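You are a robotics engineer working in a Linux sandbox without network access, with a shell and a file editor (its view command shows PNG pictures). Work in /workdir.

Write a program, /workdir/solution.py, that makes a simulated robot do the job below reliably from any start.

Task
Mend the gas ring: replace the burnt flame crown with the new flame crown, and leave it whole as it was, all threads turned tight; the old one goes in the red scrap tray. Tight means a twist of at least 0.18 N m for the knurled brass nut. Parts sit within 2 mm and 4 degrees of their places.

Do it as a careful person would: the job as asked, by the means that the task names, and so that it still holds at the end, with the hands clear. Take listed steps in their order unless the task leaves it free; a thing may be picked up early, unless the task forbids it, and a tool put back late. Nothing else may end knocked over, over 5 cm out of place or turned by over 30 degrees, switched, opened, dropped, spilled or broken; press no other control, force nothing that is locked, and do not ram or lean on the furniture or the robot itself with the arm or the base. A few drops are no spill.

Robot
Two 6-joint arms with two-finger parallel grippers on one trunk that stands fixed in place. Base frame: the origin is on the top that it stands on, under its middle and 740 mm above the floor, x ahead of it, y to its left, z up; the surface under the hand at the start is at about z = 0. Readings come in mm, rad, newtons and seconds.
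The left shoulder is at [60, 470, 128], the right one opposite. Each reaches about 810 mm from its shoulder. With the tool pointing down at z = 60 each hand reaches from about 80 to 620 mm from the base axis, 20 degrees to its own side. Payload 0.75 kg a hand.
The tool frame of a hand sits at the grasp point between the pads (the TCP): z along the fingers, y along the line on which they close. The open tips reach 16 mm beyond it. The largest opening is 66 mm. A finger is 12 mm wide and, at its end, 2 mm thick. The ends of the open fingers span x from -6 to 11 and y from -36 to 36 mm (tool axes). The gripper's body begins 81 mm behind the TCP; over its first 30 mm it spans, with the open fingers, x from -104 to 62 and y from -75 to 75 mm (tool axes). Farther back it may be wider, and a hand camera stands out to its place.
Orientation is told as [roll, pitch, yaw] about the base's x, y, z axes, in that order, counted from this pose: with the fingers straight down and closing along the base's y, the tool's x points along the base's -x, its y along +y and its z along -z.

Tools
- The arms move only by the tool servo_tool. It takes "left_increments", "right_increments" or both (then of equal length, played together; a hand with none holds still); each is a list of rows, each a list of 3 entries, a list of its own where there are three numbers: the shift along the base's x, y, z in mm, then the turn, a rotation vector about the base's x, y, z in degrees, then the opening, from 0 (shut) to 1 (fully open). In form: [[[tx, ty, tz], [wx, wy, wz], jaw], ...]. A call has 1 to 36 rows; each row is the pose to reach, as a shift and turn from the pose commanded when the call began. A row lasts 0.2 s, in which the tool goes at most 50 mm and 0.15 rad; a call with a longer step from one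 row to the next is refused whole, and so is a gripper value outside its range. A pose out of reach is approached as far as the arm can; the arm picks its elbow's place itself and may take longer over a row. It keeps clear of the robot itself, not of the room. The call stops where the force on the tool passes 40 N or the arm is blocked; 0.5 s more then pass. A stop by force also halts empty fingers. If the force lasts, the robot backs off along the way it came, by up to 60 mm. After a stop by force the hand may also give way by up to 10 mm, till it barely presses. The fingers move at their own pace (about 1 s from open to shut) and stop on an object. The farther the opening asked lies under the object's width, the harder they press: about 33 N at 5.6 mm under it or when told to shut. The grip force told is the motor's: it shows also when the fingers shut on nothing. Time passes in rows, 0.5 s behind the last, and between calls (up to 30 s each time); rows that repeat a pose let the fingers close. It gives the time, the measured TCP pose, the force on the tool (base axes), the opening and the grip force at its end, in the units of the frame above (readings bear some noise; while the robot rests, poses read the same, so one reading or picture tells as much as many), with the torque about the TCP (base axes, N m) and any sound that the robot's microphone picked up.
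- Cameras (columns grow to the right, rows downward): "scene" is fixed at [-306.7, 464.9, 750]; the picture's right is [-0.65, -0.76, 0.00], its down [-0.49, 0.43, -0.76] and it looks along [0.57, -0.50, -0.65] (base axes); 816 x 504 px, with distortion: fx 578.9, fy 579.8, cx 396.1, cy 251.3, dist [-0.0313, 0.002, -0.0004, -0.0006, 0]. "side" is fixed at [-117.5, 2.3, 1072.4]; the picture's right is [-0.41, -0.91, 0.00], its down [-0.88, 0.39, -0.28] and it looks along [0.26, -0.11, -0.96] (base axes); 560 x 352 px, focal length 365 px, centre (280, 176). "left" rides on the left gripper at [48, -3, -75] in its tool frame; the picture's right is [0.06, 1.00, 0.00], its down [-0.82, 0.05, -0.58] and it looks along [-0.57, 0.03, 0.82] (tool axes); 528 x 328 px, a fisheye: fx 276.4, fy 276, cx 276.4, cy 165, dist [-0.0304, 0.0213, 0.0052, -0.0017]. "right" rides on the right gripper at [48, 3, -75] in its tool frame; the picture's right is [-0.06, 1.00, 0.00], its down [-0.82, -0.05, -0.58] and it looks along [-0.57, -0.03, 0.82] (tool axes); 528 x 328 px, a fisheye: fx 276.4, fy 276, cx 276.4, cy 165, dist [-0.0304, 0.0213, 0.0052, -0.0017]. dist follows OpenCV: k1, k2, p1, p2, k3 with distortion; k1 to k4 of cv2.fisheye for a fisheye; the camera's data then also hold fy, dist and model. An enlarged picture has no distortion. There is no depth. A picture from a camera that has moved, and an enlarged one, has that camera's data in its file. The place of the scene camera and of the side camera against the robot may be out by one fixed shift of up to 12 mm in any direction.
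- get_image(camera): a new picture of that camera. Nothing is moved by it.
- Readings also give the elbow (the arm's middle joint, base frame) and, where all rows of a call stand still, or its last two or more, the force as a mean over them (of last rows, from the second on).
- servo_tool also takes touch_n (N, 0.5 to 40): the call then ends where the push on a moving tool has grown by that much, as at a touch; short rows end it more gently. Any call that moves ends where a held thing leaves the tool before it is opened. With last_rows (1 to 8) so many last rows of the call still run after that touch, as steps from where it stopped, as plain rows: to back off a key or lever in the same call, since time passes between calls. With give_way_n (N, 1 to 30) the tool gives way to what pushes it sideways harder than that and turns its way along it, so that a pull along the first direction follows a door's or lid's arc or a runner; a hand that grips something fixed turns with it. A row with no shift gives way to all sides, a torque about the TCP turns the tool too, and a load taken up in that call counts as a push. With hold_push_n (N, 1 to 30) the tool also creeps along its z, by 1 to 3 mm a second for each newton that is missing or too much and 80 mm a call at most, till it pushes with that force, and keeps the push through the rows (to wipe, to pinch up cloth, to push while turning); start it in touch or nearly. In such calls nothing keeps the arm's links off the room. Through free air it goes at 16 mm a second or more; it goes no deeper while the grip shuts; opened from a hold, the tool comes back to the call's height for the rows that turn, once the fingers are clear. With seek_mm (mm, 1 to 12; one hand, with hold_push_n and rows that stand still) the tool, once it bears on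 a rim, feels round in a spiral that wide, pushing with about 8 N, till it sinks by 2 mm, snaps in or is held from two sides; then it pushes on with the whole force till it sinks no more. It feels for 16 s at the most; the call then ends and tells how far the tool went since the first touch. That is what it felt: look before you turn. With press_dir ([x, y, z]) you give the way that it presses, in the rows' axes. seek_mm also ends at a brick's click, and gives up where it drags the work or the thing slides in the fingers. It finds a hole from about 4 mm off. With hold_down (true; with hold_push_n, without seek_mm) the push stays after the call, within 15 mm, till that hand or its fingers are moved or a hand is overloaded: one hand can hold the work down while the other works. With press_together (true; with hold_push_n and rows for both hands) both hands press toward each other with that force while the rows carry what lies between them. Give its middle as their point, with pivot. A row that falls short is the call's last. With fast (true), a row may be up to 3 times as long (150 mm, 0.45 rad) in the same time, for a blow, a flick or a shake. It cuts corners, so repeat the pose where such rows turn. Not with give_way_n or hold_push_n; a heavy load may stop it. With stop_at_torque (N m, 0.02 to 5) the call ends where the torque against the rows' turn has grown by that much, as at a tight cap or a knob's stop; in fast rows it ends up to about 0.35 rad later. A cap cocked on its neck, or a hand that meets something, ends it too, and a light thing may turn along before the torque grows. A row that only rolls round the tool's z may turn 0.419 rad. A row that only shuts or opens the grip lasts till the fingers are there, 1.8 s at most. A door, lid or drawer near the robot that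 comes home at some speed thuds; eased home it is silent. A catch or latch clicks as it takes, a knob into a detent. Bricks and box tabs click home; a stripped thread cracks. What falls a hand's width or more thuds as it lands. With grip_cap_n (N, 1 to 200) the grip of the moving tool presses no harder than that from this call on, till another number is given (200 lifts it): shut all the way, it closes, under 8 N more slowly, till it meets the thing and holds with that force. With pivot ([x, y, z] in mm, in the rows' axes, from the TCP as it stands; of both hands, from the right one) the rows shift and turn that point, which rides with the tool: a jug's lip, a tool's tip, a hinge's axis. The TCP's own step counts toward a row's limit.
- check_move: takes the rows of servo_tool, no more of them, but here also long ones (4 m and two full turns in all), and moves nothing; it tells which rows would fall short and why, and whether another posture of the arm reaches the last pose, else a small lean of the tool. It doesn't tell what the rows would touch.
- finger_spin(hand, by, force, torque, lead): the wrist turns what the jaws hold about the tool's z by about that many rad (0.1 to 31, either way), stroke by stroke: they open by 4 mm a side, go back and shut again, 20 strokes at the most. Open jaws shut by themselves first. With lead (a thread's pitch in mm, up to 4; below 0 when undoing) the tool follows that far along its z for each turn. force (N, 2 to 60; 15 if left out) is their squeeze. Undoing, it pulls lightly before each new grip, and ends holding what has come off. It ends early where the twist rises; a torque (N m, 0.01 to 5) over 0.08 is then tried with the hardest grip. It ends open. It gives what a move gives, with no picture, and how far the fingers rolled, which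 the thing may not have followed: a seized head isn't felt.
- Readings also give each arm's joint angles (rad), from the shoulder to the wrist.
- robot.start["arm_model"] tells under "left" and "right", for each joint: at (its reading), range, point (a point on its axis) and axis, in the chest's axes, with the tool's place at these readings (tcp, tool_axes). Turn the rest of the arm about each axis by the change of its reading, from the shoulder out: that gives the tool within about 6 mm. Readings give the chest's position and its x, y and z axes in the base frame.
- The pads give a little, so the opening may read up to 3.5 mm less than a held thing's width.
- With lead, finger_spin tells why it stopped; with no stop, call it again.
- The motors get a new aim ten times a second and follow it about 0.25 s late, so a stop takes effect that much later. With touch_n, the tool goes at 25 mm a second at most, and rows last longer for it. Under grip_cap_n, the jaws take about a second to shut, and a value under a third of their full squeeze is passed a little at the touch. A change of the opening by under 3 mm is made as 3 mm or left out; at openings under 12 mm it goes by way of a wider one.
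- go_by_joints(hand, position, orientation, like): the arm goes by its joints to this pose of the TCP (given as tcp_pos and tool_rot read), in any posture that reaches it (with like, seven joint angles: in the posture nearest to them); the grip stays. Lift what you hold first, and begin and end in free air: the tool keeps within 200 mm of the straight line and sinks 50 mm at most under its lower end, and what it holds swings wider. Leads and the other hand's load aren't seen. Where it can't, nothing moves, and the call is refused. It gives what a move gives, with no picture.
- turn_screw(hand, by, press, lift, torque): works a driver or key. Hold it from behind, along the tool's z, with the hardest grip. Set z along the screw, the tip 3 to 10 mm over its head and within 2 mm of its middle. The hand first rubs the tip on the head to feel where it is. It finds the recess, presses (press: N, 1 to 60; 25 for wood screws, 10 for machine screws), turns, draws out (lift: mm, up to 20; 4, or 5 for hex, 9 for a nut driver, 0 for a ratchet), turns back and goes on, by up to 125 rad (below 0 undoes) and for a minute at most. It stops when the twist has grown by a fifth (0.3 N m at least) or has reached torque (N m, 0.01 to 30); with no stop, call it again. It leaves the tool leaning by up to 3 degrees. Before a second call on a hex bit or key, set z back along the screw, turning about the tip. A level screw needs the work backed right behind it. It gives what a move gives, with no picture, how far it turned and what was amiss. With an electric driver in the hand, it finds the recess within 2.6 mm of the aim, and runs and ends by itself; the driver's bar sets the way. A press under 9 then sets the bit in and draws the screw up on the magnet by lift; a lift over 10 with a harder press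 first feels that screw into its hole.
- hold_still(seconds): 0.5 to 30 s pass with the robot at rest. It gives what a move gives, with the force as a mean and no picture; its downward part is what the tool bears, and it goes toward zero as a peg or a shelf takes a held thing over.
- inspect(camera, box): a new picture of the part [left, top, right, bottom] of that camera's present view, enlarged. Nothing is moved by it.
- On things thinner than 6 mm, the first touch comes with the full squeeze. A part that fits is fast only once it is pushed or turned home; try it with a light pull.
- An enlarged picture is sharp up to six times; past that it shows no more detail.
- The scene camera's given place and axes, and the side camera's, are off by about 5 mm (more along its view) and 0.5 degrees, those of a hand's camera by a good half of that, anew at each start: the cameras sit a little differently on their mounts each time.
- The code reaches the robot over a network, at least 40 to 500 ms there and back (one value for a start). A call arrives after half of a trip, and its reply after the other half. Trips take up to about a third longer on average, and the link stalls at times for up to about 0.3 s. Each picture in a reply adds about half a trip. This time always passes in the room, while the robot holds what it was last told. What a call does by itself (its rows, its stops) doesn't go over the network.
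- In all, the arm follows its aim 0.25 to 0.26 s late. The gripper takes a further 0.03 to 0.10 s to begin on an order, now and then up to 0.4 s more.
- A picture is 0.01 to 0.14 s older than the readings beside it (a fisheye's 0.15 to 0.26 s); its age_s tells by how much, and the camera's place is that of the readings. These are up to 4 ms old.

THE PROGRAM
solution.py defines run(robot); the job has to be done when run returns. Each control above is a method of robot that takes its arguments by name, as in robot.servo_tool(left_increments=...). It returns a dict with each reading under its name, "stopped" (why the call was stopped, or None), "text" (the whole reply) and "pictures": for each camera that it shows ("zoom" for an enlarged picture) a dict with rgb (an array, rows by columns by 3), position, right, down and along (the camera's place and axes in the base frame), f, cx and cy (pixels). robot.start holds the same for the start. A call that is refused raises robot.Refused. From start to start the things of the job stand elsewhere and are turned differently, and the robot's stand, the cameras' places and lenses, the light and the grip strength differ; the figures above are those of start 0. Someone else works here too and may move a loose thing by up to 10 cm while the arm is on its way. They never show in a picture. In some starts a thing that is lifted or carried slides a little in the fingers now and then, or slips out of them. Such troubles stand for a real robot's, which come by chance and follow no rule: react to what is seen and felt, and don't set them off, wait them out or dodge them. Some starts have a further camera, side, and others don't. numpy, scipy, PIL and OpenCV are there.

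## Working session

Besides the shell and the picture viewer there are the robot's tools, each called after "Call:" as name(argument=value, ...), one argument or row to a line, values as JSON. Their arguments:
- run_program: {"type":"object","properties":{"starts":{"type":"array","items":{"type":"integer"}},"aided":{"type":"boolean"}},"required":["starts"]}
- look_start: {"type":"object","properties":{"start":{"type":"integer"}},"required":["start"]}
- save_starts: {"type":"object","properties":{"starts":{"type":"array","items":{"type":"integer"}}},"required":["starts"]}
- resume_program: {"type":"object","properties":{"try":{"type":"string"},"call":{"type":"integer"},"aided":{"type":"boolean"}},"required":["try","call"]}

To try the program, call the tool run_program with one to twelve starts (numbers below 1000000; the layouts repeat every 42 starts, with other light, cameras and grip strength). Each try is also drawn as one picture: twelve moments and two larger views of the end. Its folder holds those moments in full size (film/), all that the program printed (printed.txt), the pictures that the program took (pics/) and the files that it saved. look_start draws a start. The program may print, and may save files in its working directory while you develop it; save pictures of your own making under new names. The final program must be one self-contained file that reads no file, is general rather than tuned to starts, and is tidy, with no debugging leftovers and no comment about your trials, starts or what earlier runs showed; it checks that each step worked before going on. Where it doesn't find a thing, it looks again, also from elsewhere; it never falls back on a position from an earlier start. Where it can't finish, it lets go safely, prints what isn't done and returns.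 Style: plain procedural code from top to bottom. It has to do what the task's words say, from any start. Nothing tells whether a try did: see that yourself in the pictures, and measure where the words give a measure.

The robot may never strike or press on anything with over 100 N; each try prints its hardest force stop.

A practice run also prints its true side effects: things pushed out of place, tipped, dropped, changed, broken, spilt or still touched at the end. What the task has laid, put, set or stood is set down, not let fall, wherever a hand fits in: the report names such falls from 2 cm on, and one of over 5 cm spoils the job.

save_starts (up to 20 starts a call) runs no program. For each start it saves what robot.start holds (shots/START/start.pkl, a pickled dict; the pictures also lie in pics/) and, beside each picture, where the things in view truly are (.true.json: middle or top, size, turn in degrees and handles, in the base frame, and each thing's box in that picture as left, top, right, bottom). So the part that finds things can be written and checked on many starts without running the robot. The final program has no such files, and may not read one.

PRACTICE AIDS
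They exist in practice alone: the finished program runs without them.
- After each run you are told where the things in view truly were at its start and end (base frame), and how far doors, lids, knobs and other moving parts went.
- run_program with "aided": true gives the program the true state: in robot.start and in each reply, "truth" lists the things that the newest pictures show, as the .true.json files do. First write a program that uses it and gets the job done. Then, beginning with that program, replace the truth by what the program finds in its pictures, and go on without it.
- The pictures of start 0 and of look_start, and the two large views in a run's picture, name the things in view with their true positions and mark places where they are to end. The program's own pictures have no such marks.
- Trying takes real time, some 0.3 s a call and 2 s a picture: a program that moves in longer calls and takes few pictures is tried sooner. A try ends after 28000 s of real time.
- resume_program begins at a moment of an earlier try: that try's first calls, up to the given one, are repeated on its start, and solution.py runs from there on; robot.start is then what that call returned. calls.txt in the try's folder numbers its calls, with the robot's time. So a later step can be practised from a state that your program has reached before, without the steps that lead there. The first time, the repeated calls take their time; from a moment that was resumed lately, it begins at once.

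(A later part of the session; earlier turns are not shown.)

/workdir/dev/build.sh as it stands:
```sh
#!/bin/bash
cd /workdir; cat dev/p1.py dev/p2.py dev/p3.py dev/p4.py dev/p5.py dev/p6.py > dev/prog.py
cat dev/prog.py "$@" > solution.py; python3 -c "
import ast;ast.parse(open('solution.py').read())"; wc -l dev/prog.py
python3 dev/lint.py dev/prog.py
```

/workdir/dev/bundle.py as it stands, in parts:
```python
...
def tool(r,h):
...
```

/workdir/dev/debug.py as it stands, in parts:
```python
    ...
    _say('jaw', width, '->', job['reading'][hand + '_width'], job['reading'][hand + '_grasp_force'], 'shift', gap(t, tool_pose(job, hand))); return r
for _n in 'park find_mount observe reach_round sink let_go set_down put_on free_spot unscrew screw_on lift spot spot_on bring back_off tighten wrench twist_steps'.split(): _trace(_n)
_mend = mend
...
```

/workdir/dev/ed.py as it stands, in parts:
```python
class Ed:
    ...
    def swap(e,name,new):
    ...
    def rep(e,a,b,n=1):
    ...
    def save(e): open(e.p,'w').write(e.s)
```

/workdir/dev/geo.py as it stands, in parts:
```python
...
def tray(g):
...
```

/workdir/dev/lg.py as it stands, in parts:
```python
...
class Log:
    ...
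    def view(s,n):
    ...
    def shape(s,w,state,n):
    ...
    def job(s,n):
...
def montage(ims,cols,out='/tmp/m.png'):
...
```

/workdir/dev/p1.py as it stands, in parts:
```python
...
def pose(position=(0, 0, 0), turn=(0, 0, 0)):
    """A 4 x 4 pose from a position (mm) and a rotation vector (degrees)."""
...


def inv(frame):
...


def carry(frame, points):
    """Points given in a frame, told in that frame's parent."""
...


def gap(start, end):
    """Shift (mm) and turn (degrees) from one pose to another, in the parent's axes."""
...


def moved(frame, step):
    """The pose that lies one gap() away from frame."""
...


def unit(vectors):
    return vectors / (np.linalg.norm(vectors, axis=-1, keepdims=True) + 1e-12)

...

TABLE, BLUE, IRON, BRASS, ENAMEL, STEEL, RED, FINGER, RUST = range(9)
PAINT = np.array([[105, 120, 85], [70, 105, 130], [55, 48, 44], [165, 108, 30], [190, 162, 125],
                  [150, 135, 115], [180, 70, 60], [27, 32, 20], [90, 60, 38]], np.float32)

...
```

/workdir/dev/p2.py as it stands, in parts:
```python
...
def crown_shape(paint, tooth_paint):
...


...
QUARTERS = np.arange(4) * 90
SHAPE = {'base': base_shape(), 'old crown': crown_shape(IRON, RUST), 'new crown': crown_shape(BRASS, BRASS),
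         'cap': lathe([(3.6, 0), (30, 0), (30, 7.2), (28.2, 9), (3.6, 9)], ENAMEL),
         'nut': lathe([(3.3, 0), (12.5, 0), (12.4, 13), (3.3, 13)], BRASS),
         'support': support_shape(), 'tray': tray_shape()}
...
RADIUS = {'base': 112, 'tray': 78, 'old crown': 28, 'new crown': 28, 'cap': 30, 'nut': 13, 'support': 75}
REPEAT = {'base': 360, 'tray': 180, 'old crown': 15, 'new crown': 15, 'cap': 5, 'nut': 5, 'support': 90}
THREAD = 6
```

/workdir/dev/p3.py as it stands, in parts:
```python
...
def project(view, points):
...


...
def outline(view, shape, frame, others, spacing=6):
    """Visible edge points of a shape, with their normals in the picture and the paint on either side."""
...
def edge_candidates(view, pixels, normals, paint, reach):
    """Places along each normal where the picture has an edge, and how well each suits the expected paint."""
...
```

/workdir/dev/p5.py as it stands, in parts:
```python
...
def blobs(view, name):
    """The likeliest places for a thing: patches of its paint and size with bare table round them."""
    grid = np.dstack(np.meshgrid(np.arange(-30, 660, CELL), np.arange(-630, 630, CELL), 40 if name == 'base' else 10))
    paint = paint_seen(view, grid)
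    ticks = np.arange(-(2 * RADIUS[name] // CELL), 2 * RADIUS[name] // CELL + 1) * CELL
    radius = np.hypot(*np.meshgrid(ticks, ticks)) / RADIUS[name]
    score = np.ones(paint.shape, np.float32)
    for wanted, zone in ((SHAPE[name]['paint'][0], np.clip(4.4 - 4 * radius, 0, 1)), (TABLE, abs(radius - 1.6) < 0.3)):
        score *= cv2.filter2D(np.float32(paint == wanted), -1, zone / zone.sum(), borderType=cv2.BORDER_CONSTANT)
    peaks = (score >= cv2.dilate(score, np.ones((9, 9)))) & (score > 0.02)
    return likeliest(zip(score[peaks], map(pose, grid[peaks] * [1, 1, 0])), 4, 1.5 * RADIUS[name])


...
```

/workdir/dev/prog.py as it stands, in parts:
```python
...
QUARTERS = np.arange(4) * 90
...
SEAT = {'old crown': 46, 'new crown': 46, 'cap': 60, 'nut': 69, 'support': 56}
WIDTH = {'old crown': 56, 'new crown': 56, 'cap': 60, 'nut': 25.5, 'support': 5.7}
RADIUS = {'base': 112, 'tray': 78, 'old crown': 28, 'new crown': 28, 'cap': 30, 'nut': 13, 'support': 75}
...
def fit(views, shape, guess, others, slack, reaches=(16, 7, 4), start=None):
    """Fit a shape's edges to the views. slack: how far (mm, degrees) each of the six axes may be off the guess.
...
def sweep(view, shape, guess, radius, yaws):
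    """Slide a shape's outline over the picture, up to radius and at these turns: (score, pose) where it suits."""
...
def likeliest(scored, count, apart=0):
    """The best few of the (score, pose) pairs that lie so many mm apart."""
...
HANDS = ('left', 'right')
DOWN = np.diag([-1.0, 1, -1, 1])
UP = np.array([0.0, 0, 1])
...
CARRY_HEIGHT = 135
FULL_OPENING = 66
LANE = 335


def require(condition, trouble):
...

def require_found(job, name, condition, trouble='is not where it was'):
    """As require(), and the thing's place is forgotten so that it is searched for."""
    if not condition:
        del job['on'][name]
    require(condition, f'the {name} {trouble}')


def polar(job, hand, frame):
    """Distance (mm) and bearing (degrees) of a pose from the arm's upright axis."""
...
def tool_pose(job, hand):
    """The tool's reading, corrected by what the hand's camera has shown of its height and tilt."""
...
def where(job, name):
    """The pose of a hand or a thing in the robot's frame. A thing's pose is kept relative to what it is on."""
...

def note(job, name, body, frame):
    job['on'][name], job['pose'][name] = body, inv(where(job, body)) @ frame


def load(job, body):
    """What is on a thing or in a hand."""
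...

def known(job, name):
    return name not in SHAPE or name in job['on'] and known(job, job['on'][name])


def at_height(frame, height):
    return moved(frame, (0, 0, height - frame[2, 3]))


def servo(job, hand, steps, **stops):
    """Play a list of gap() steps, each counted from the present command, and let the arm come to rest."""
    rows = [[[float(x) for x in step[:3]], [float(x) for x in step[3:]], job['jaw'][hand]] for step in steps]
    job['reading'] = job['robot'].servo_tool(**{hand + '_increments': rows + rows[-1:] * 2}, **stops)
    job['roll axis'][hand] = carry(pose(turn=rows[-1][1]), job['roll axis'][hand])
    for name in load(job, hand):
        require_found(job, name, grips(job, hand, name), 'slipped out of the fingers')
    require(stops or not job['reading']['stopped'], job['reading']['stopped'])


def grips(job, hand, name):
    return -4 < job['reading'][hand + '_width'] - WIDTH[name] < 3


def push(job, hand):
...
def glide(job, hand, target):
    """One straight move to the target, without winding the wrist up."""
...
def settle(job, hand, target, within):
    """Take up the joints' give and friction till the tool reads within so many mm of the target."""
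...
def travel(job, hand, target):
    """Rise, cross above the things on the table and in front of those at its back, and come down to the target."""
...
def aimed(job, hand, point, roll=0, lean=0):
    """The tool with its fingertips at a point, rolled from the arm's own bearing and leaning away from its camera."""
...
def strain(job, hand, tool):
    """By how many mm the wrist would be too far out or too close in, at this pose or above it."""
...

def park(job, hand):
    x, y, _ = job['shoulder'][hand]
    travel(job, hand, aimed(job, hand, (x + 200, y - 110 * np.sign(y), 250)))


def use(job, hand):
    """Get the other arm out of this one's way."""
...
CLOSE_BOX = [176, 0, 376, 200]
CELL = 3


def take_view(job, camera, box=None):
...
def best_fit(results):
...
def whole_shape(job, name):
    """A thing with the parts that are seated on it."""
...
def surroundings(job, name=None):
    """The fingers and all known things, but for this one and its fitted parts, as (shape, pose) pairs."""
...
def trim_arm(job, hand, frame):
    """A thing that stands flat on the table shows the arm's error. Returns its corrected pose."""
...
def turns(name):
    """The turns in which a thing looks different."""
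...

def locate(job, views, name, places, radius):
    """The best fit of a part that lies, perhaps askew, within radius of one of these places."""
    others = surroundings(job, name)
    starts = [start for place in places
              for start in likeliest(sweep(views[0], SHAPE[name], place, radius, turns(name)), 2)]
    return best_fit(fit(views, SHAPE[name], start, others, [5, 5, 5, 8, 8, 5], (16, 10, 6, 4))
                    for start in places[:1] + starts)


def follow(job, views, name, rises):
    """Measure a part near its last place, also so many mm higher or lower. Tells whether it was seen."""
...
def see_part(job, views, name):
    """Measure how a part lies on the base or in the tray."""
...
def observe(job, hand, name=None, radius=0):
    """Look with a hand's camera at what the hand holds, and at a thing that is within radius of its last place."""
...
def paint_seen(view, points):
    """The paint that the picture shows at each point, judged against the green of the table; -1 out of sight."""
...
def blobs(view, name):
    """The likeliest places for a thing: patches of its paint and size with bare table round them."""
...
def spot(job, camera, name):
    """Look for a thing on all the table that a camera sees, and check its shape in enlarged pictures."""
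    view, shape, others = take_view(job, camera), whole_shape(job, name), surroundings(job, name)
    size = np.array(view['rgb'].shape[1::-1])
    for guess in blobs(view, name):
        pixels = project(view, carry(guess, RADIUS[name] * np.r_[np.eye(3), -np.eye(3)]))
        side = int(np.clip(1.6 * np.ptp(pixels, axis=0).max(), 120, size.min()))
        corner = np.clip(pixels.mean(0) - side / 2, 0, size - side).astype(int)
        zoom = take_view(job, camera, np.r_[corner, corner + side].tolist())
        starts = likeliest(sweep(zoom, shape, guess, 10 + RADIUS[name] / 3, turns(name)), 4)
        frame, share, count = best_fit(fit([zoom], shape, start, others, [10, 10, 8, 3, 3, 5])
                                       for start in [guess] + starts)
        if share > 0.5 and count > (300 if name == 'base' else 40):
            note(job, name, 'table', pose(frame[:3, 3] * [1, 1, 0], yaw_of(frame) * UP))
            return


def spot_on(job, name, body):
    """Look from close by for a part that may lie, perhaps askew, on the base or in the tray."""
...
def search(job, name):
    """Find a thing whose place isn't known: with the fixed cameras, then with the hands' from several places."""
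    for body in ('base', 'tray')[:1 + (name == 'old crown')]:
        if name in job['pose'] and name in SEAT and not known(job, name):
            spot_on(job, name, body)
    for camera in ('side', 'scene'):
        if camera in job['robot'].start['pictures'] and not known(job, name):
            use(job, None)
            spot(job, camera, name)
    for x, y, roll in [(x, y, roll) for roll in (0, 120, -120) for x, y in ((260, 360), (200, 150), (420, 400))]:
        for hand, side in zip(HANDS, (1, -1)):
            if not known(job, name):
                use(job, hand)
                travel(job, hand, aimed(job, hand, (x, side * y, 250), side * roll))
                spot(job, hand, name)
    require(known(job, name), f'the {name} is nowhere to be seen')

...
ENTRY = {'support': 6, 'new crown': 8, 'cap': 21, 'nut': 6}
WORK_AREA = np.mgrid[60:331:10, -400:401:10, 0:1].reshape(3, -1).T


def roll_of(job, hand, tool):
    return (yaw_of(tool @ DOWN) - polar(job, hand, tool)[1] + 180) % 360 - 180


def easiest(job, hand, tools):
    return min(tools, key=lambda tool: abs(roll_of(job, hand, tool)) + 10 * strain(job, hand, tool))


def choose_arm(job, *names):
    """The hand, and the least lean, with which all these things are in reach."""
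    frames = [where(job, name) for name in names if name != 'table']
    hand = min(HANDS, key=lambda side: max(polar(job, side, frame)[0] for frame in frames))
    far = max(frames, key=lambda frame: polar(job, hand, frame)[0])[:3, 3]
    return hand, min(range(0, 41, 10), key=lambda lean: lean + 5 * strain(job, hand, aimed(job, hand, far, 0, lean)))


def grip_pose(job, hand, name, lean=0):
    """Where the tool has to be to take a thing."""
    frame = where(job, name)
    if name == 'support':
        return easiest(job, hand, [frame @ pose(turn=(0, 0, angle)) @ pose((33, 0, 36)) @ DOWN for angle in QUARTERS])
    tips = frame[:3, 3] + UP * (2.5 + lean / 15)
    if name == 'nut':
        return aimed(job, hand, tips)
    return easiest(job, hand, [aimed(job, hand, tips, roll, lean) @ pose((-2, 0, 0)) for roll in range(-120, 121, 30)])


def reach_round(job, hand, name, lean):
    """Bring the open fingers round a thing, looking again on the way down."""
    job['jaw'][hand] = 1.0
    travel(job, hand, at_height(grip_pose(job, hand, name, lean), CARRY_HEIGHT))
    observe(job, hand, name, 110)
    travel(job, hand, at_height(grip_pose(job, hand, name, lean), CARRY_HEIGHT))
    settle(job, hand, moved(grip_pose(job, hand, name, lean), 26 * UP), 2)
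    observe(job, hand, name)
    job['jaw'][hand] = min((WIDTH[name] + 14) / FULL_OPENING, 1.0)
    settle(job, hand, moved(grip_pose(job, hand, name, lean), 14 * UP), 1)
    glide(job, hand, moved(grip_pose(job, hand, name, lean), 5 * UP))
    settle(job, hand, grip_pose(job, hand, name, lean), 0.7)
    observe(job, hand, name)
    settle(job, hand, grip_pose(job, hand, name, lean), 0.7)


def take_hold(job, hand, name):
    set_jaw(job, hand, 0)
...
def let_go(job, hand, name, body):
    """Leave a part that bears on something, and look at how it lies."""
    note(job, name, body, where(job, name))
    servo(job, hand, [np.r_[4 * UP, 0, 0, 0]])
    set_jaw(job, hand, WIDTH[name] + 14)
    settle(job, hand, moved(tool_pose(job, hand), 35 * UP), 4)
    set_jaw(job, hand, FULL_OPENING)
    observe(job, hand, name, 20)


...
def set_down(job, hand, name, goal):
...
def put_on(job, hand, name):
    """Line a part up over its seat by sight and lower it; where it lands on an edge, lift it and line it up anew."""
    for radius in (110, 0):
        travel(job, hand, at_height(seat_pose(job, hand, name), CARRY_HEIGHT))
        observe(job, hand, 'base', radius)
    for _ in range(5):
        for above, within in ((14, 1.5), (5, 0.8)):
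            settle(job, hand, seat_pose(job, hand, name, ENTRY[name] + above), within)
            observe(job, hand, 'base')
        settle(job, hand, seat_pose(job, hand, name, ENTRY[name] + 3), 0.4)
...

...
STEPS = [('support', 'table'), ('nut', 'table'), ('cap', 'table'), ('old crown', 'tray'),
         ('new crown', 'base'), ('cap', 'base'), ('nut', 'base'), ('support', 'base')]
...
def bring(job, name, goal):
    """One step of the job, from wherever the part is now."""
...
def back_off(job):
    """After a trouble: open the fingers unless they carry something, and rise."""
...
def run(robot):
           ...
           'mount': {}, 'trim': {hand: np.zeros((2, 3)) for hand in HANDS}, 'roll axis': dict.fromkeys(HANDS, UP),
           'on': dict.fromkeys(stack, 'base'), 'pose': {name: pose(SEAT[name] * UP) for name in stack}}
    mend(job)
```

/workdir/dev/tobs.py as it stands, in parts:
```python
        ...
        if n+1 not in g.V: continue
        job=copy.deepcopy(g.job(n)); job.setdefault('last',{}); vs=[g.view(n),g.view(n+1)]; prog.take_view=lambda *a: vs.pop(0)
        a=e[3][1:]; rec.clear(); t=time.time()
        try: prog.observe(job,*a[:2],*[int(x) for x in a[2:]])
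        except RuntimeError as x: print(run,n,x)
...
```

```bash
cd /workdir; export OPENBLAS_NUM_THREADS=1; cat > dev/t.py <<'E'
import sys,copy; sys.path.insert(0,'dev')
from lg import *
ims=[]
N='TABLE BLUE IRON BRASS ENAMEL STEEL RED FINGER RUST SOOT'.split()
for r,n,what in (('022_start20',317,20),('022_start14',327,20),('022_start20',253,0),('022_start8',311,None)):
    g=Log('runs/'+r); job=copy.deepcopy(g.job(n)); job['last']={}; V=[g.view(n),g.view(n+1)]; vs=V[:]; prog.take_view=lambda *a: vs.pop(0); hand=g.V[n][2]
    observe(job,hand,job['on']['old crown'] if what is not None else 'tray')
    f,q,c=locate(job,V,'old crown',[where(job,'old crown')],12); print(r,n,q,c)
    for v in V:
        pts,nrm,paint=outline(v,SHAPE['old crown'],f,surroundings(job,'old crown')); px=project(v,carry(f,pts))
        pl,me=edge_candidates(v,px,nrm,paint,4); tot=(me*np.exp(-0.5*(pl/0.8)**2)).sum(1)>0.25
        key=np.sort(paint,0).T
        for k in np.unique(key,axis=0):
            m=(key==k).all(1)
            if m.sum()<25: continue
            sg=np.where(paint[0]<=paint[1],1,-1)[m,None]
            col=[np.median(cv2.remap(v['rgb'],np.float32(px[m]+s*2*sg*nrm[m])[None],None,cv2.INTER_LINEAR)[0],0).astype(int) for s in (-1,1)]
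            print('   ',N[k[0]],N[k[1]],m.sum(),'%.2f'%tot[m].mean(),*col)
    im=cv2.resize(np.clip(255*(v['raw']/255.)**0.7,0,255).astype(np.uint8)[...,::-1],None,fx=1.6,fy=1.6)
    for p,t,k in zip(px,tot,key):
        if k[0]!=k[1]: cv2.circle(im,tuple(int(x) for x in np.rint(((p+.5)*1.6-.5)*8)),8,(0,255,0) if t else (255,255,255),-1,cv2.LINE_AA,3)
    c=np.clip((px.mean(0)*1.6).astype(int)-280,0,im.shape[0]-560); ims.append(im[c[1]:c[1]+560,c[0]:c[0]+560])
montage(ims,2)
E
python3 dev/t.py
```

```text
022_start20 317 0.21295279912184412 911
    IRON IRON 89 0.04 [26  9  4] [24  9  3]
    IRON RED 61 0.26 [34  8  4] [64 25 19]
    IRON RUST 140 0.01 [24  9  3] [40 23 11]
    RED RUST 84 0.62 [82 36 30] [45 24 12]
    IRON IRON 270 0.20 [29 10  4] [29 12  6]
    IRON RED 154 0.08 [43 10  5] [68 31 20]
    IRON RUST 316 0.03 [26  9  3] [44 25 13]
    RED RUST 159 0.65 [111  43  36] [55 27 14]
022_start14 327 0.20930232558139536 860
    IRON IRON 70 0.11 [24  9  4] [19  6  2]
    IRON RED 50 0.22 [26 12  6] [61 29 25]
    IRON RUST 144 0.03 [21  9  3] [36 22 12]
    RED RUST 86 0.47 [72 36 30] [42 24 14]
    IRON IRON 242 0.20 [24  9  4] [21  9  4]
    IRON RED 100 0.22 [30 10  4] [57 21 15]
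    IRON RUST 312 0.08 [22  9  3] [38 23 12]
    RED RUST 165 0.50 [78 40 34] [43 24 13]
022_start20 253 0.572901325478645 679
    TABLE RUST 31 0.84 [68 71 53] [62 49 32]
    IRON IRON 80 0.21 [28 18 10] [22 14  8]
    IRON RUST 170 0.39 [26 17  9] [46 30 17]
    TABLE RUST 64 0.75 [50 52 37] [48 35 22]
    IRON IRON 336 0.31 [18 11  6] [17 11  5]
    IRON RUST 374 0.56 [13  7  3] [33 21 10]
022_start8 311 0.35978835978835977 1134
    TABLE RUST 41 0.85 [114 119  89] [40 28 14]
    IRON IRON 133 0.24 [26  9  4] [27  9  4]
    IRON RED 75 0.47 [43 13  7] [119  48  39]
    IRON RUST 180 0.21 [23 10  3] [33 18  9]
    RED RUST 62 0.58 [98 35 26] [45 20 11]
    TABLE RUST 76 0.83 [125 131  98] [40 27 12]
    IRON IRON 365 0.35 [32 13  6] [27 13  5]
    IRON RED 175 0.25 [61 21 13] [132  48  40]
    IRON RUST 407 0.18 [25 12  5] [37 21 10]
    RED RUST 105 0.62 [113  37  27] [53 25 15]
```

View /tmp/m.png

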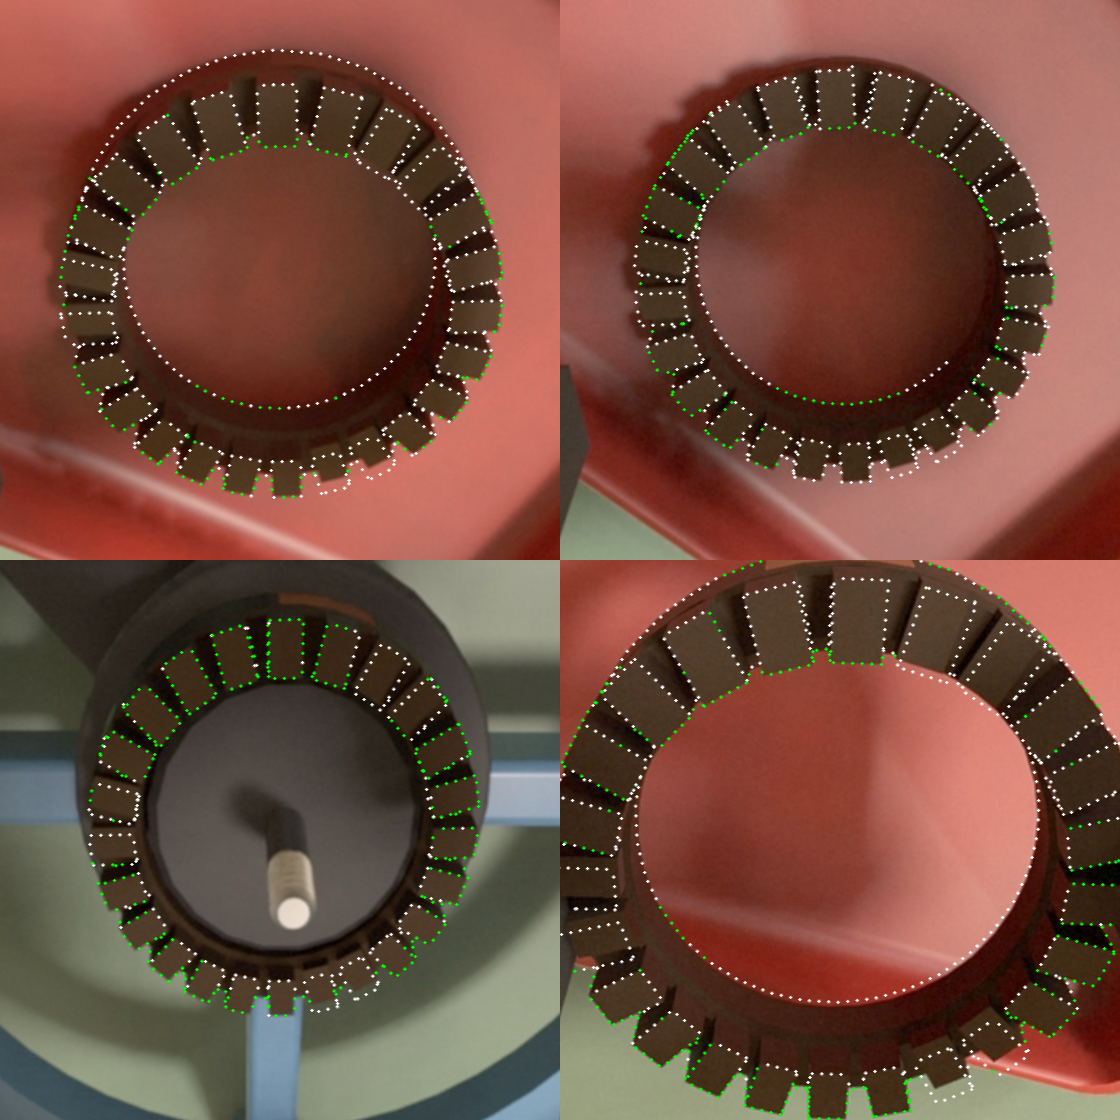

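```bash
cd /workdir; export OPENBLAS_NUM_THREADS=1; python3 - <<'E'
import sys; sys.path.insert(0,'dev')
from ed import Ed
e=Ed('dev/p1.py')
e.rep('''FINGER, RUST = range(9)''','''FINGER, SOOT, RUST = range(10)''')
e.rep('''[27, 32, 20], [90, 60, 38]]''','''[27, 32, 20], [24, 12, 6], [55, 35, 20]]''')
e.save()
e=Ed('dev/p2.py')
e.rep("crown_shape(IRON, RUST)","crown_shape(SOOT, RUST)")
e.rep("REPEAT = {","COLOUR = {'base': BLUE, 'tray': RED, 'old crown': IRON, 'new crown': BRASS, 'cap': ENAMEL, 'nut': BRASS,\n          'support': IRON}\nREPEAT = {")
e.save()
e=Ed('dev/p5.py')
e.rep("(SHAPE[name]['paint'][0], np.clip","(COLOUR[name], np.clip")
e.save()
E
dev/build.sh dev/debug.py; (python3 dev/tobs.py runs/022_* old > /tmp/a.txt &  python3 dev/tobs.py runs/022_* nut cap support > /tmp/b.txt; wait); cat /tmp/a.txt /tmp/b.txt
```

```text
1043 dev/prog.py
unused: ['run'] long lines: []
old crown tray  body old crown 24 wide 0 0.58/1642(1:268) 0.62/1864(19:256) 0.62/1662(20:285) med 0.71
old crown tray  part old crown 24 wide 0 0.58/871(14:328) 0.59/1052(2:307) 0.60/1011(14:281) med 0.66
old crown tray  held old crown 12 wide 1 0.55/1149(8:308) 0.56/980(20:298) 0.57/1051(14:307) med 0.63
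old crown tray  body tray      12 wide 0 0.47/148(14:311) 0.68/80(8:312) 0.72/123(1:297) med 0.92
support table   body support   24 wide 0 0.55/1529(1:20) 0.83/584(2:73) 0.84/1113(8:42) med 0.88
support table   part support   18 wide 1 0.88/520(20:21) 0.88/499(14:20) 0.88/365(20:32) med 0.92
support table   held support   6 wide 0 0.76/309(2:58) 0.78/279(20:45) 0.82/325(19:44) med 0.86
nut table       body nut       80 wide 0 0.63/844(20:131) 0.63/906(14:139) 0.63/844(20:125) med 0.78
nut table       part nut       74 wide 9 0.50/143(14:169) 0.51/142(14:158) 0.51/138(14:176) med 0.66
nut table       held nut       6 wide 0 0.60/94(20:191) 0.62/87(14:193) 0.66/90(8:208) med 0.68
cap table       body cap       24 wide 0 0.72/943(19:213) 0.74/924(8:238) 0.74/919(2:262) med 0.84
cap table       part cap       18 wide 0 0.86/280(14:235) 0.92/293(19:213) 0.92/286(8:238) med 0.94
cap table       held cap       6 wide 0 0.66/232(2:275) 0.67/241(1:250) 0.86/258(19:225) med 0.88
cap base        body cap       4 wide 0 0.64/288(19:421) 0.83/891(19:494) 0.84/253(19:415) med 0.84
cap base        held cap       5 wide 0 0.73/265(19:437) 0.87/260(19:487) 0.92/265(19:440) med 0.92
cap base        body base      5 wide 0 0.70/533(19:462) 0.72/610(19:487) 0.74/550(19:446) med 0.74
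cap base        part cap       1 wide 0 0.94/235(19:494) med 0.94
nut base        body nut       20 wide 0 0.58/83(19:499) 0.64/137(19:512) 0.68/112(19:504) med 0.79
nut base        held nut       5 wide 0 0.58/91(19:526) 0.60/91(19:523) 0.65/92(19:531) med 0.65
nut base        body base      5 wide 0 0.79/689(19:563) 0.82/683(19:531) 0.83/703(19:523) med 0.83
nut base        part nut       17 wide 1 0.57/148(19:604) 0.58/154(19:731) 0.60/146(19:612) med 0.63
support base    body support   7 wide 0 0.84/579(19:759) 0.85/576(19:828) 0.85/617(19:754) med 0.86
support base    body base      6 wide 0 0.79/669(19:889) 0.80/603(19:865) 0.81/628(19:861) med 0.84
support base    held support   5 wide 0 0.78/308(19:889) 0.80/299(19:865) 0.81/317(19:855) med 0.81
support base    part support   1 wide 0 0.91/603(19:896) med 0.91
```

```bash
cd /workdir; export OPENBLAS_NUM_THREADS=1; awk '$1>=309 && $1<=315' runs/022_start14/trace.txt | grep -E "tray|trim" | cut -c1-170; awk '$1>=10 && $1<=24' runs/022_start1/trace.txt | grep -E "base|trim" | cut -c1-170; awk '$1>=303 && $1<=307' runs/022_start14/trace.txt | grep -E "tray|trim" | cut -c1-170; python3 dev/lg.py 1.0 2 022_start14:306,307,310,311
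```

```text
 309    observe  right tray
 311       fit +tray q 0.46 n 152 at [ 241.28 -356.14    2.34] yaw 71.2 moved [-1.68  1.45  2.34  0.44  5.4   0.67]
 311       trim [-1.45 -1.96 -5.18]
  20       fit +base q 0.08 n 1504 at [293.43 -79.38  59.24] yaw -94.2 moved [  2.49   2.98 -10.76   8.27   6.22   3.71]
  20       fit +base q 0.91 n 1462 at [269.69 -85.76  72.66] yaw -103.7 moved [ 3.65 -3.41  2.66  4.87  6.01 -1.09]
  20       fit +base q 0.55 n 1535 at [269.65 -85.73  72.65] yaw -97.5 moved [ 3.62 -6.14  2.65  4.88  5.91  0.16]
  20       trim [-3.62 -7.59  1.38]
 303   set_down  right old crown tray
 305    observe  right tray 110
 307       fit +tray q 0.52 n 231 at [ 245.58 -349.78    2.1 ] yaw 70.8 moved [-5.17 -6.22  2.1   1.26  1.38 -2.37]
 307       fit +tray q 0.91 n 211 at [ 243.23 -357.83    1.25] yaw 70.5 moved [ 1.57  1.31  1.25 -0.1  -0.11  2.33]
 307       fit +tray q 0.91 n 210 at [ 243.23 -357.83    1.24] yaw 70.5 moved [ 0.27  2.61  1.24 -0.08 -0.11 -2.66]
 307       trim [ 0.89  1.2  -0.79]
```

View /tmp/m.png

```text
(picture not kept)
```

```bash
cd /workdir; export OPENBLAS_NUM_THREADS=1; python3 - <<'E'
import json,glob,numpy as np
for s in (1,15,20,26):
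    f=glob.glob(f'shots/{s}/**/*scene*.true.json',recursive=True)[0]; T=json.load(open(f)); T=T if isinstance(T,list) else T.get('things',T)
    print(s)
    for t in T:
        if s==15 or t['name'] in('leaflet','new flame crown'): print('  ',{k:v for k,v in t.items() if k not in('box','handles')})
E
grep -h "trim" runs/022_start19/trace.txt | awk '$1>400 && $1<530' | tr -s ' ' | tr '\n' ';'
```

```text
1
   {'name': 'new flame crown', 'centre': [109.0, 45.0, 7.0], 'size': [56.0, 56.0, 14.0], 'yaw': 32.0, 'tilt': 0, 'foot_top_z': [0.0, 14.0]}
   {'name': 'leaflet', 'centre': [532.0, -10.0, 133.0], 'size': [420.0, 193.0, 265.0], 'yaw': -93.0, 'tilt': 0, 'foot_top_z': [0.0, 265.0]}
15
   {'name': 'cast iron gas ring', 'centre': [258.0, -57.0, 41.0], 'size': [252.0, 171.0, 81.0], 'yaw': -77.0, 'tilt': 0, 'foot_top_z': [0.0, 81.0]}
   {'name': 'new flame crown', 'centre': [512.0, 239.0, 7.0], 'size': [56.0, 56.0, 14.0], 'yaw': -96.0, 'tilt': 0, 'foot_top_z': [0.0, 14.0]}
   {'name': 'enamel burner cap', 'centre': [249.0, -17.0, 65.0], 'size': [60.0, 60.0, 9.0], 'yaw': -77.0, 'tilt': 0, 'foot_top_z': [60.0, 69.0]}
   {'name': 'pan support', 'centre': [249.0, -17.0, 75.0], 'size': [150.0, 150.0, 38.0], 'yaw': -77.0, 'tilt': 0, 'foot_top_z': [56.0, 94.0]}
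   {'name': 'knurled brass nut', 'centre': [249.0, -17.0, 76.0], 'size': [26.0, 26.0, 13.0], 'yaw': -77.0, 'tilt': 0, 'foot_top_z': [69.0, 82.0]}
   {'name': 'burnt flame crown', 'centre': [249.0, -17.0, 53.0], 'size': [56.0, 56.0, 14.0], 'yaw': -77.0, 'tilt': 0, 'foot_top_z': [46.0, 60.0]}
   {'name': 'scrap', 'top': [388.0, -354.0, 4.0], 'size': [124.0, 94.0], 'yaw': -93.0}
   {'name': 'red scrap tray', 'centre': [388.0, -354.0, 13.0], 'size': [130.0, 100.0, 25.0], 'yaw': -93.0, 'tilt': 0, 'foot_top_z': [0.0, 25.0]}
   {'name': 'leaflet', 'centre': [609.0, -62.0, 133.0], 'size': [420.0, 193.0, 265.0], 'yaw': -88.0, 'tilt': 0, 'foot_top_z': [0.0, 265.0]}
20
   {'name': 'new flame crown', 'centre': [212.0, 215.0, 7.0], 'size': [56.0, 56.0, 14.0], 'yaw': 171.0, 'tilt': 0, 'foot_top_z': [0.0, 14.0]}
   {'name': 'leaflet', 'centre': [575.0, -7.0, 133.0], 'size': [420.0, 193.0, 265.0], 'yaw': -91.0, 'tilt': 0, 'foot_top_z': [0.0, 265.0]}
26
   {'name': 'new flame crown', 'centre': [434.0, 347.0, 7.0], 'size': [56.0, 56.0, 14.0], 'yaw': 59.0, 'tilt': 0, 'foot_top_z': [0.0, 14.0]}
   {'name': 'leaflet', 'centre': [580.0, 62.0, 133.0], 'size': [420.0, 193.0, 265.0], 'yaw': -84.0, 'tilt': 0, 'foot_top_z': [0.0, 265.0]}
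 402 trim [-0.23 -0.27 2.46]; 409 trim [-1.16 -1.54 0.2 ]; 415 trim [-1.2 -1.29 0.47]; 421 trim [-1.56 -1.5 -1.86]; 437 trim [-0.68 -1.66 0.56]; 440 trim [-0.79 -1.25 0.64]; 446 trim [-0.77 -1.24 0.43]; 462 trim [-1.06 -1.26 0.36]; 487 trim [-1.14 -1.61 0.54]; 494 trim [-0.7 -1.49 0.44]; 499 trim [-0.72 -2.84 2.44]; 504 trim [-0.86 -2.21 1.33]; 512 trim [-1.23 -1.34 0.73]; 523 trim [-0.99 -1.41 0.71]; 526 trim [-1.12 -1.42 0.73];
```

```bash
cd /workdir; python3 - <<'E'
import cv2,glob,numpy as np
ims=[cv2.imread(glob.glob(f'shots/{s}/**/*scene*.png',recursive=True)[0]) for s in (1,15)]
cv2.imwrite('/tmp/m.png',np.vstack(ims))
E
```

```text
(no output)
```

View /tmp/m.png

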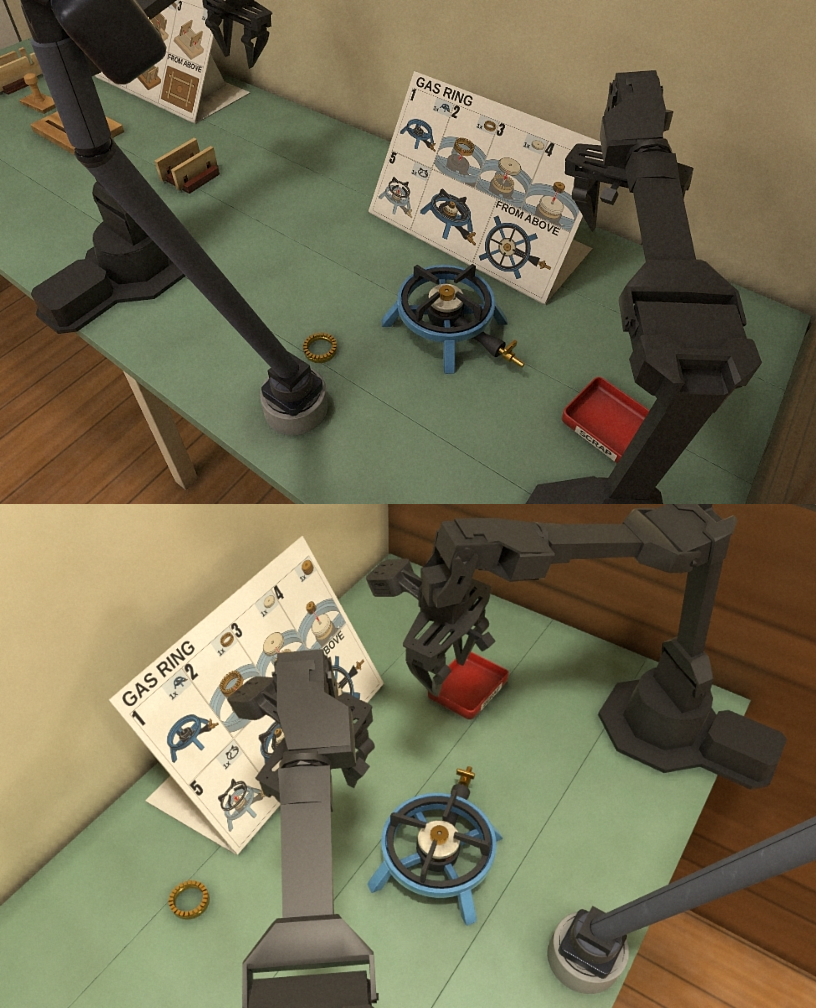

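```bash
cd /workdir; export OPENBLAS_NUM_THREADS=1; cp dev/prog.py dev/old/prog_022.py; python3 - <<'E'
import sys; sys.path.insert(0,'dev')
from ed import Ed
e=Ed('dev/p4.py')
e.swap('require_found','''def require_found(job, name, condition, trouble='is not where it was'):
    """As require(), and the thing counts as lost so that it is searched for."""
    if not condition:
        note(job, name, 'table', upright(where(job, name)))
        job['lost'].add(name)
    require(condition, f'the {name} {trouble}')
''')
e.swap('note','''def note(job, name, body, frame):
    job['on'][name], job['pose'][name] = body, inv(where(job, body)) @ frame
    job['lost'].discard(name)
''')
e.swap('known','''def known(job, name):
    return name not in SHAPE or name not in job['lost'] and known(job, job['on'][name])
''')
e.swap('at_height','')
e.save()

e=Ed('dev/p1.py')
e.rep('''def unit(vectors):''','''def at_height(frame, height):
    return moved(frame, (0, 0, height - frame[2, 3]))


def yaw_of(frame):
    return np.degrees(np.arctan2(frame[1, 0], frame[0, 0]))


def tilt_of(frame):
    return np.degrees(np.arccos(np.clip(frame[2, 2], -1, 1)))


def upright(frame, height=0):
    """The level pose at a height straight under or over this one."""
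    return pose((*frame[:2, 3], height), (0, 0, yaw_of(frame)))


def unit(vectors):''')
e.save()

e=Ed('dev/p5.py')
e.swap('yaw_of',''); e.swap('tilt_of','')
e.swap('locate','''def locate(job, views, name, places, radius):
    """The best fit of a thing that lies, perhaps askew, within radius of one of these places."""
    shape, others = whole_shape(job, name), surroundings(job, name)
    starts = [start for place in places for start in likeliest(sweep(views[0], shape, place, radius, turns(name)), 2)]
    return best_fit(fit(views, shape, start, others, [5, 5, 5, 8, 8, 5], (16, 10, 6, 4))
                    for start in places[:1] + starts)
''')
e.swap('observe','''def see_body(job, hand, views, name, radius):
    """Measure where a thing on the table stands, and with that the arm's own error."""
    shape, guess, others = whole_shape(job, name), where(job, name), surroundings(job, name)
    tilt = 0.1 if name == 'tray' else 3
    slack, reaches = [10, 10, 10, tilt, tilt, 5], (20, 10, 6, 4)
    best = fit(views, shape, guess, others, slack, reaches)
    for span in (radius, 15):
        if best[1] < 0.7:
            starts = likeliest(sweep(views[0], shape, best[0] if best[1] > 0.4 else guess, span, range(-10, 11, 5)), 3)
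            best = best_fit([best] + [fit(views, shape, start, others, slack, reaches) for start in starts])
    frame, share, _ = best
    require_found(job, name, share > 0.45)
    note(job, name, 'table', trim_arm(job, hand, frame) if tilt_of(frame) < ASKEW else frame)


def observe(job, hand, name=None, radius=30):
    """Look with a hand's camera at what the hand holds, and at a thing that is within radius of its last place."""
    views = [take_view(job, hand), take_view(job, hand, CLOSE_BOX)]
    for held in load(job, hand):
        follow(job, views, held, (0, -4, -8, -12))
    if name:
        body = name if job['on'][name] == 'table' else job['on'][name]
        see_body(job, hand, views, body, radius)
        for view in views:
            view['frame'] = tool_pose(job, hand) @ job['mount'][hand]
        if name != body:
            see_part(job, views, name)
    return views
''')
e.rep("CELL = 3\n","CELL = 3\nASKEW = 14\n")
e.rep('''    for guess in blobs(view, name):
''','''    for place in blobs(view, name):
        guess = place @ pose(turn=yaw_of(job['pose'].get(name, place)) * UP)
''')
e.rep("pose(frame[:3, 3] * [1, 1, 0], yaw_of(frame) * UP)","upright(frame)")
e.swap('spot_on','''def spot_near(job, name, place):
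    """Look from above for a thing round a place; a part may also have come to lie on the base or in the tray."""
    hand = min(HANDS, key=lambda side: polar(job, side, place)[0])
    use(job, hand)
    travel(job, hand, easiest(job, hand, [at_height(aimed(job, hand, place[:3, 3], roll) @ pose((60, 0, 0)), 165)
                                          for roll in ROLLS]))
    bodies = [body for body in ('base', 'tray') if name in SEAT and near(job, body, place, 50)] or [None]
    views = observe(job, hand, bodies[0], 60)
    heights = {None: [0], 'tray': [4, 20], 'base': [0, 44, 52, 60, 68, 76]}[bodies[0]]
    frame, share, _ = locate(job, views, name, [upright(place, height) for height in heights], 110)
    if share > 0.5 and bodies[0] and frame[2, 3] > heights[1] - 25 and near(job, bodies[0], frame, 0):
        note(job, name, bodies[0], frame)
    elif share > 0.5:
        note(job, name, 'table', upright(frame) if tilt_of(frame) < ASKEW else frame)


def near(job, name, frame, margin):
    return np.hypot(*gap(where(job, name), frame)[:2]) < RADIUS[name] + margin
''')
e.rep('''    """Find a thing whose place isn't known: with the fixed cameras, then with the hands' from several places."""
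    for body in ('base', 'tray')[:1 + (name == 'old crown')]:
        if name in job['pose'] and name in SEAT and not known(job, name):
            spot_on(job, name, body)
    for camera in ('side', 'scene'):
        if camera in job['robot'].start['pictures'] and not known(job, name):
''','''    """Find a lost thing: round its last place, with the fixed cameras, then with the hands' from several places."""
    if name in job['pose'] and not known(job, name):
        spot_near(job, name, where(job, name))
    for camera in job['fixed cameras']:
        if not known(job, name):
''')
e.save()

e=Ed('dev/p6.py')
e.swap('roll_of',''); e.swap('easiest','')
e.swap('grip_pose','''def grip_pose(job, hand, name, roll=0, lean=0):
    """Where the tool has to be to take a thing: the support by one of its ribs, a round part across its middle."""
    frame = where(job, name)
    if name == 'support':
        return frame @ pose(turn=roll * UP) @ pose((33, 0, 36)) @ DOWN
    tips = frame[:3, 3] + UP * (2.5 + lean / 15)
    return aimed(job, hand, tips, roll, lean) @ pose((0 if name == 'nut' else -2, 0, 0))


def choose_roll(job, hand, name, lean, views):
    """An easy roll that takes the thing squarely and has the hand where the views show bare table behind it."""
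    rolls = QUARTERS if name == 'support' else ROLLS
    tools = [grip_pose(job, hand, name, roll, lean) for roll in rolls]
    cost = [effort(job, hand, tool) + 2000 * max(abs(tool[:, 1] @ where(job, name)[:, 2]) - 0.08, 0) for tool in tools]
    if job['on'][name] == 'table' and name != 'support':
        points = np.array([carry(tool, HAND_OUTLINE) for tool in tools])
        cost += 25 * np.all([paint_seen(view, points) != TABLE for view in views], 0).sum(1)
    return rolls[np.argmin(cost)]
''')
e.swap('reach_round','''def reach_round(job, hand, name, lean):
    """Bring the open fingers round a thing, looking again on the way down."""
    views = [take_view(job, camera) for camera in job['fixed cameras']]
    job['jaw'][hand] = 1.0
    for radius in (110, 30):
        way = choose_roll(job, hand, name, lean, views), lean
        travel(job, hand, at_height(grip_pose(job, hand, name, *way), CARRY_HEIGHT))
        observe(job, hand, name, radius)
    settle(job, hand, moved(grip_pose(job, hand, name, *way), 26 * UP), 2)
    observe(job, hand, name)
    job['jaw'][hand] = min((WIDTH[name] + 14) / FULL_OPENING, 1.0)
    settle(job, hand, moved(grip_pose(job, hand, name, *way), 14 * UP), 1)
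    glide(job, hand, moved(grip_pose(job, hand, name, *way), 5 * UP))
    settle(job, hand, grip_pose(job, hand, name, *way), 0.7)
    observe(job, hand, name)
    settle(job, hand, grip_pose(job, hand, name, *way), 0.7)
''')
e.rep("WORK_AREA = ","""HAND_OUTLINE = [(x, y * side, z) for side in (-1, 1) for x, y, z in
                ((0, 60, 0), (-20, 85, -28), (20, 85, -28), (-80, 35, -85), (-115, 30, -85), (70, 25, -65))]
WORK_AREA = """)
e.rep("observe(job, hand, name, 20)","observe(job, hand, name)")
e.rep("for radius in (110, 0):","for radius in (110, 30):",2)
e.swap('mend','''def manage(job, name, goal):
    """Try a step a few times, backing off after each trouble. Tells whether it is done."""
    for attempt in range(6):
        try:
            if attempt:
                back_off(job)
            bring(job, name, goal)
            return True
        except (RuntimeError, job['robot'].Refused) as trouble:
            print(f'Bringing the {name} to the {goal}: {trouble}.')
    return False


def clear_hands(job):
    """Set down what is still held, and take the arm away from the work."""
    for _ in range(3):
        try:
            back_off(job)
            for name in load(job, job['busy']):
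                set_down(job, job['busy'], name, 'table')
            return use(job, None)
        except (RuntimeError, job['robot'].Refused) as trouble:
            print(f'Clearing the hands: {trouble}.')
    print('Not done: the hands are not clear.')


def mend(job):
    steps = list(STEPS)
    while steps and manage(job, *steps[0]):
        del steps[0]
    clear_hands(job)
    for name, goal in steps:
        print(f'Not done: bringing the {name} to the {goal}.')
    if not steps:
        print('The gas ring is mended.')
''')
e.rep("""           'on': dict""","""           'fixed cameras': [camera for camera in ('side', 'scene') if camera in robot.start['pictures']],
           'lost': {'base', 'tray', 'new crown'},
           'on': dict""")
e.save()

e=Ed('dev/p4.py')
e.rep('''def park(job, hand):''','''def roll_of(job, hand, tool):
    return (yaw_of(tool @ DOWN) - polar(job, hand, tool)[1] + 180) % 360 - 180


def effort(job, hand, tool):
    """How awkward a pose is for the arm; of two like poses, the one nearer to the present roll is easier."""
    roll, present = roll_of(job, hand, tool), roll_of(job, hand, tool_pose(job, hand))
    return abs(roll) + 0.3 * abs(roll - present) + 10 * strain(job, hand, tool)


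def easiest(job, hand, tools):
    return min(tools, key=lambda tool: effort(job, hand, tool))


def park(job, hand):''')
e.rep("LANE = 335\n","LANE = 335\nROLLS = np.arange(-120, 121, 15)\n")
e.save()
e=Ed('dev/debug.py')
e.rep("spot spot_on bring","spot spot_near choose_roll clear_hands bring")
e.save()
e=Ed('dev/tobs.py')
e.rep("job.setdefault('last',{})","job.setdefault('lost',set())")
e.rep("[int(x) for x in a[2:]]","[max(int(x),30) for x in a[2:]]")
e.save()
E
dev/build.sh dev/debug.py; (python3 dev/tobs.py runs/022_* old support > /tmp/a.txt &  python3 dev/tobs.py runs/022_start19 base > /tmp/b.txt; wait); cat /tmp/a.txt /tmp/b.txt | grep -E "body|runs|Err"
```

```text
1108 dev/prog.py
unused: ['run'] long lines: []
support table   body support   24 wide 5 0.83/584(2:73) 0.84/1113(8:42) 0.85/593(19:59) med 0.88
old crown tray  body old crown 24 wide 12 0.58/1636(1:268) 0.62/1864(19:256) 0.64/1801(8:289) med 0.71
old crown tray  body tray      12 wide 5 0.69/156(14:311) 0.73/81(8:312) 0.75/162(20:302) med 0.92
support base    body support   7 wide 1 0.84/579(19:759) 0.85/576(19:828) 0.85/617(19:754) med 0.86
support base    body base      6 wide 0 0.79/669(19:889) 0.80/603(19:865) 0.81/628(19:861) med 0.84
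new crown base  body new crown 4 wide 1 0.74/494(19:299) 0.76/532(19:305) 0.83/1182(19:402) med 0.83
new crown base  body base      8 wide 5 0.79/696(19:396) 0.80/605(19:331) 0.85/627(19:372) med 0.90
cap base        body cap       4 wide 1 0.64/288(19:421) 0.83/891(19:494) 0.84/253(19:415) med 0.84
cap base        body base      5 wide 1 0.70/533(19:462) 0.72/610(19:487) 0.74/550(19:446) med 0.74
nut base        body nut       21 wide 5 0.58/83(19:499) 0.60/146(19:612) 0.66/138(19:512) med 0.78
nut base        body base      5 wide 0 0.79/689(19:563) 0.82/683(19:531) 0.83/703(19:523) med 0.83
support base    body support   7 wide 1 0.84/579(19:759) 0.85/576(19:828) 0.85/617(19:754) med 0.86
support base    body base      6 wide 0 0.79/669(19:889) 0.80/603(19:865) 0.81/628(19:861) med 0.84
```

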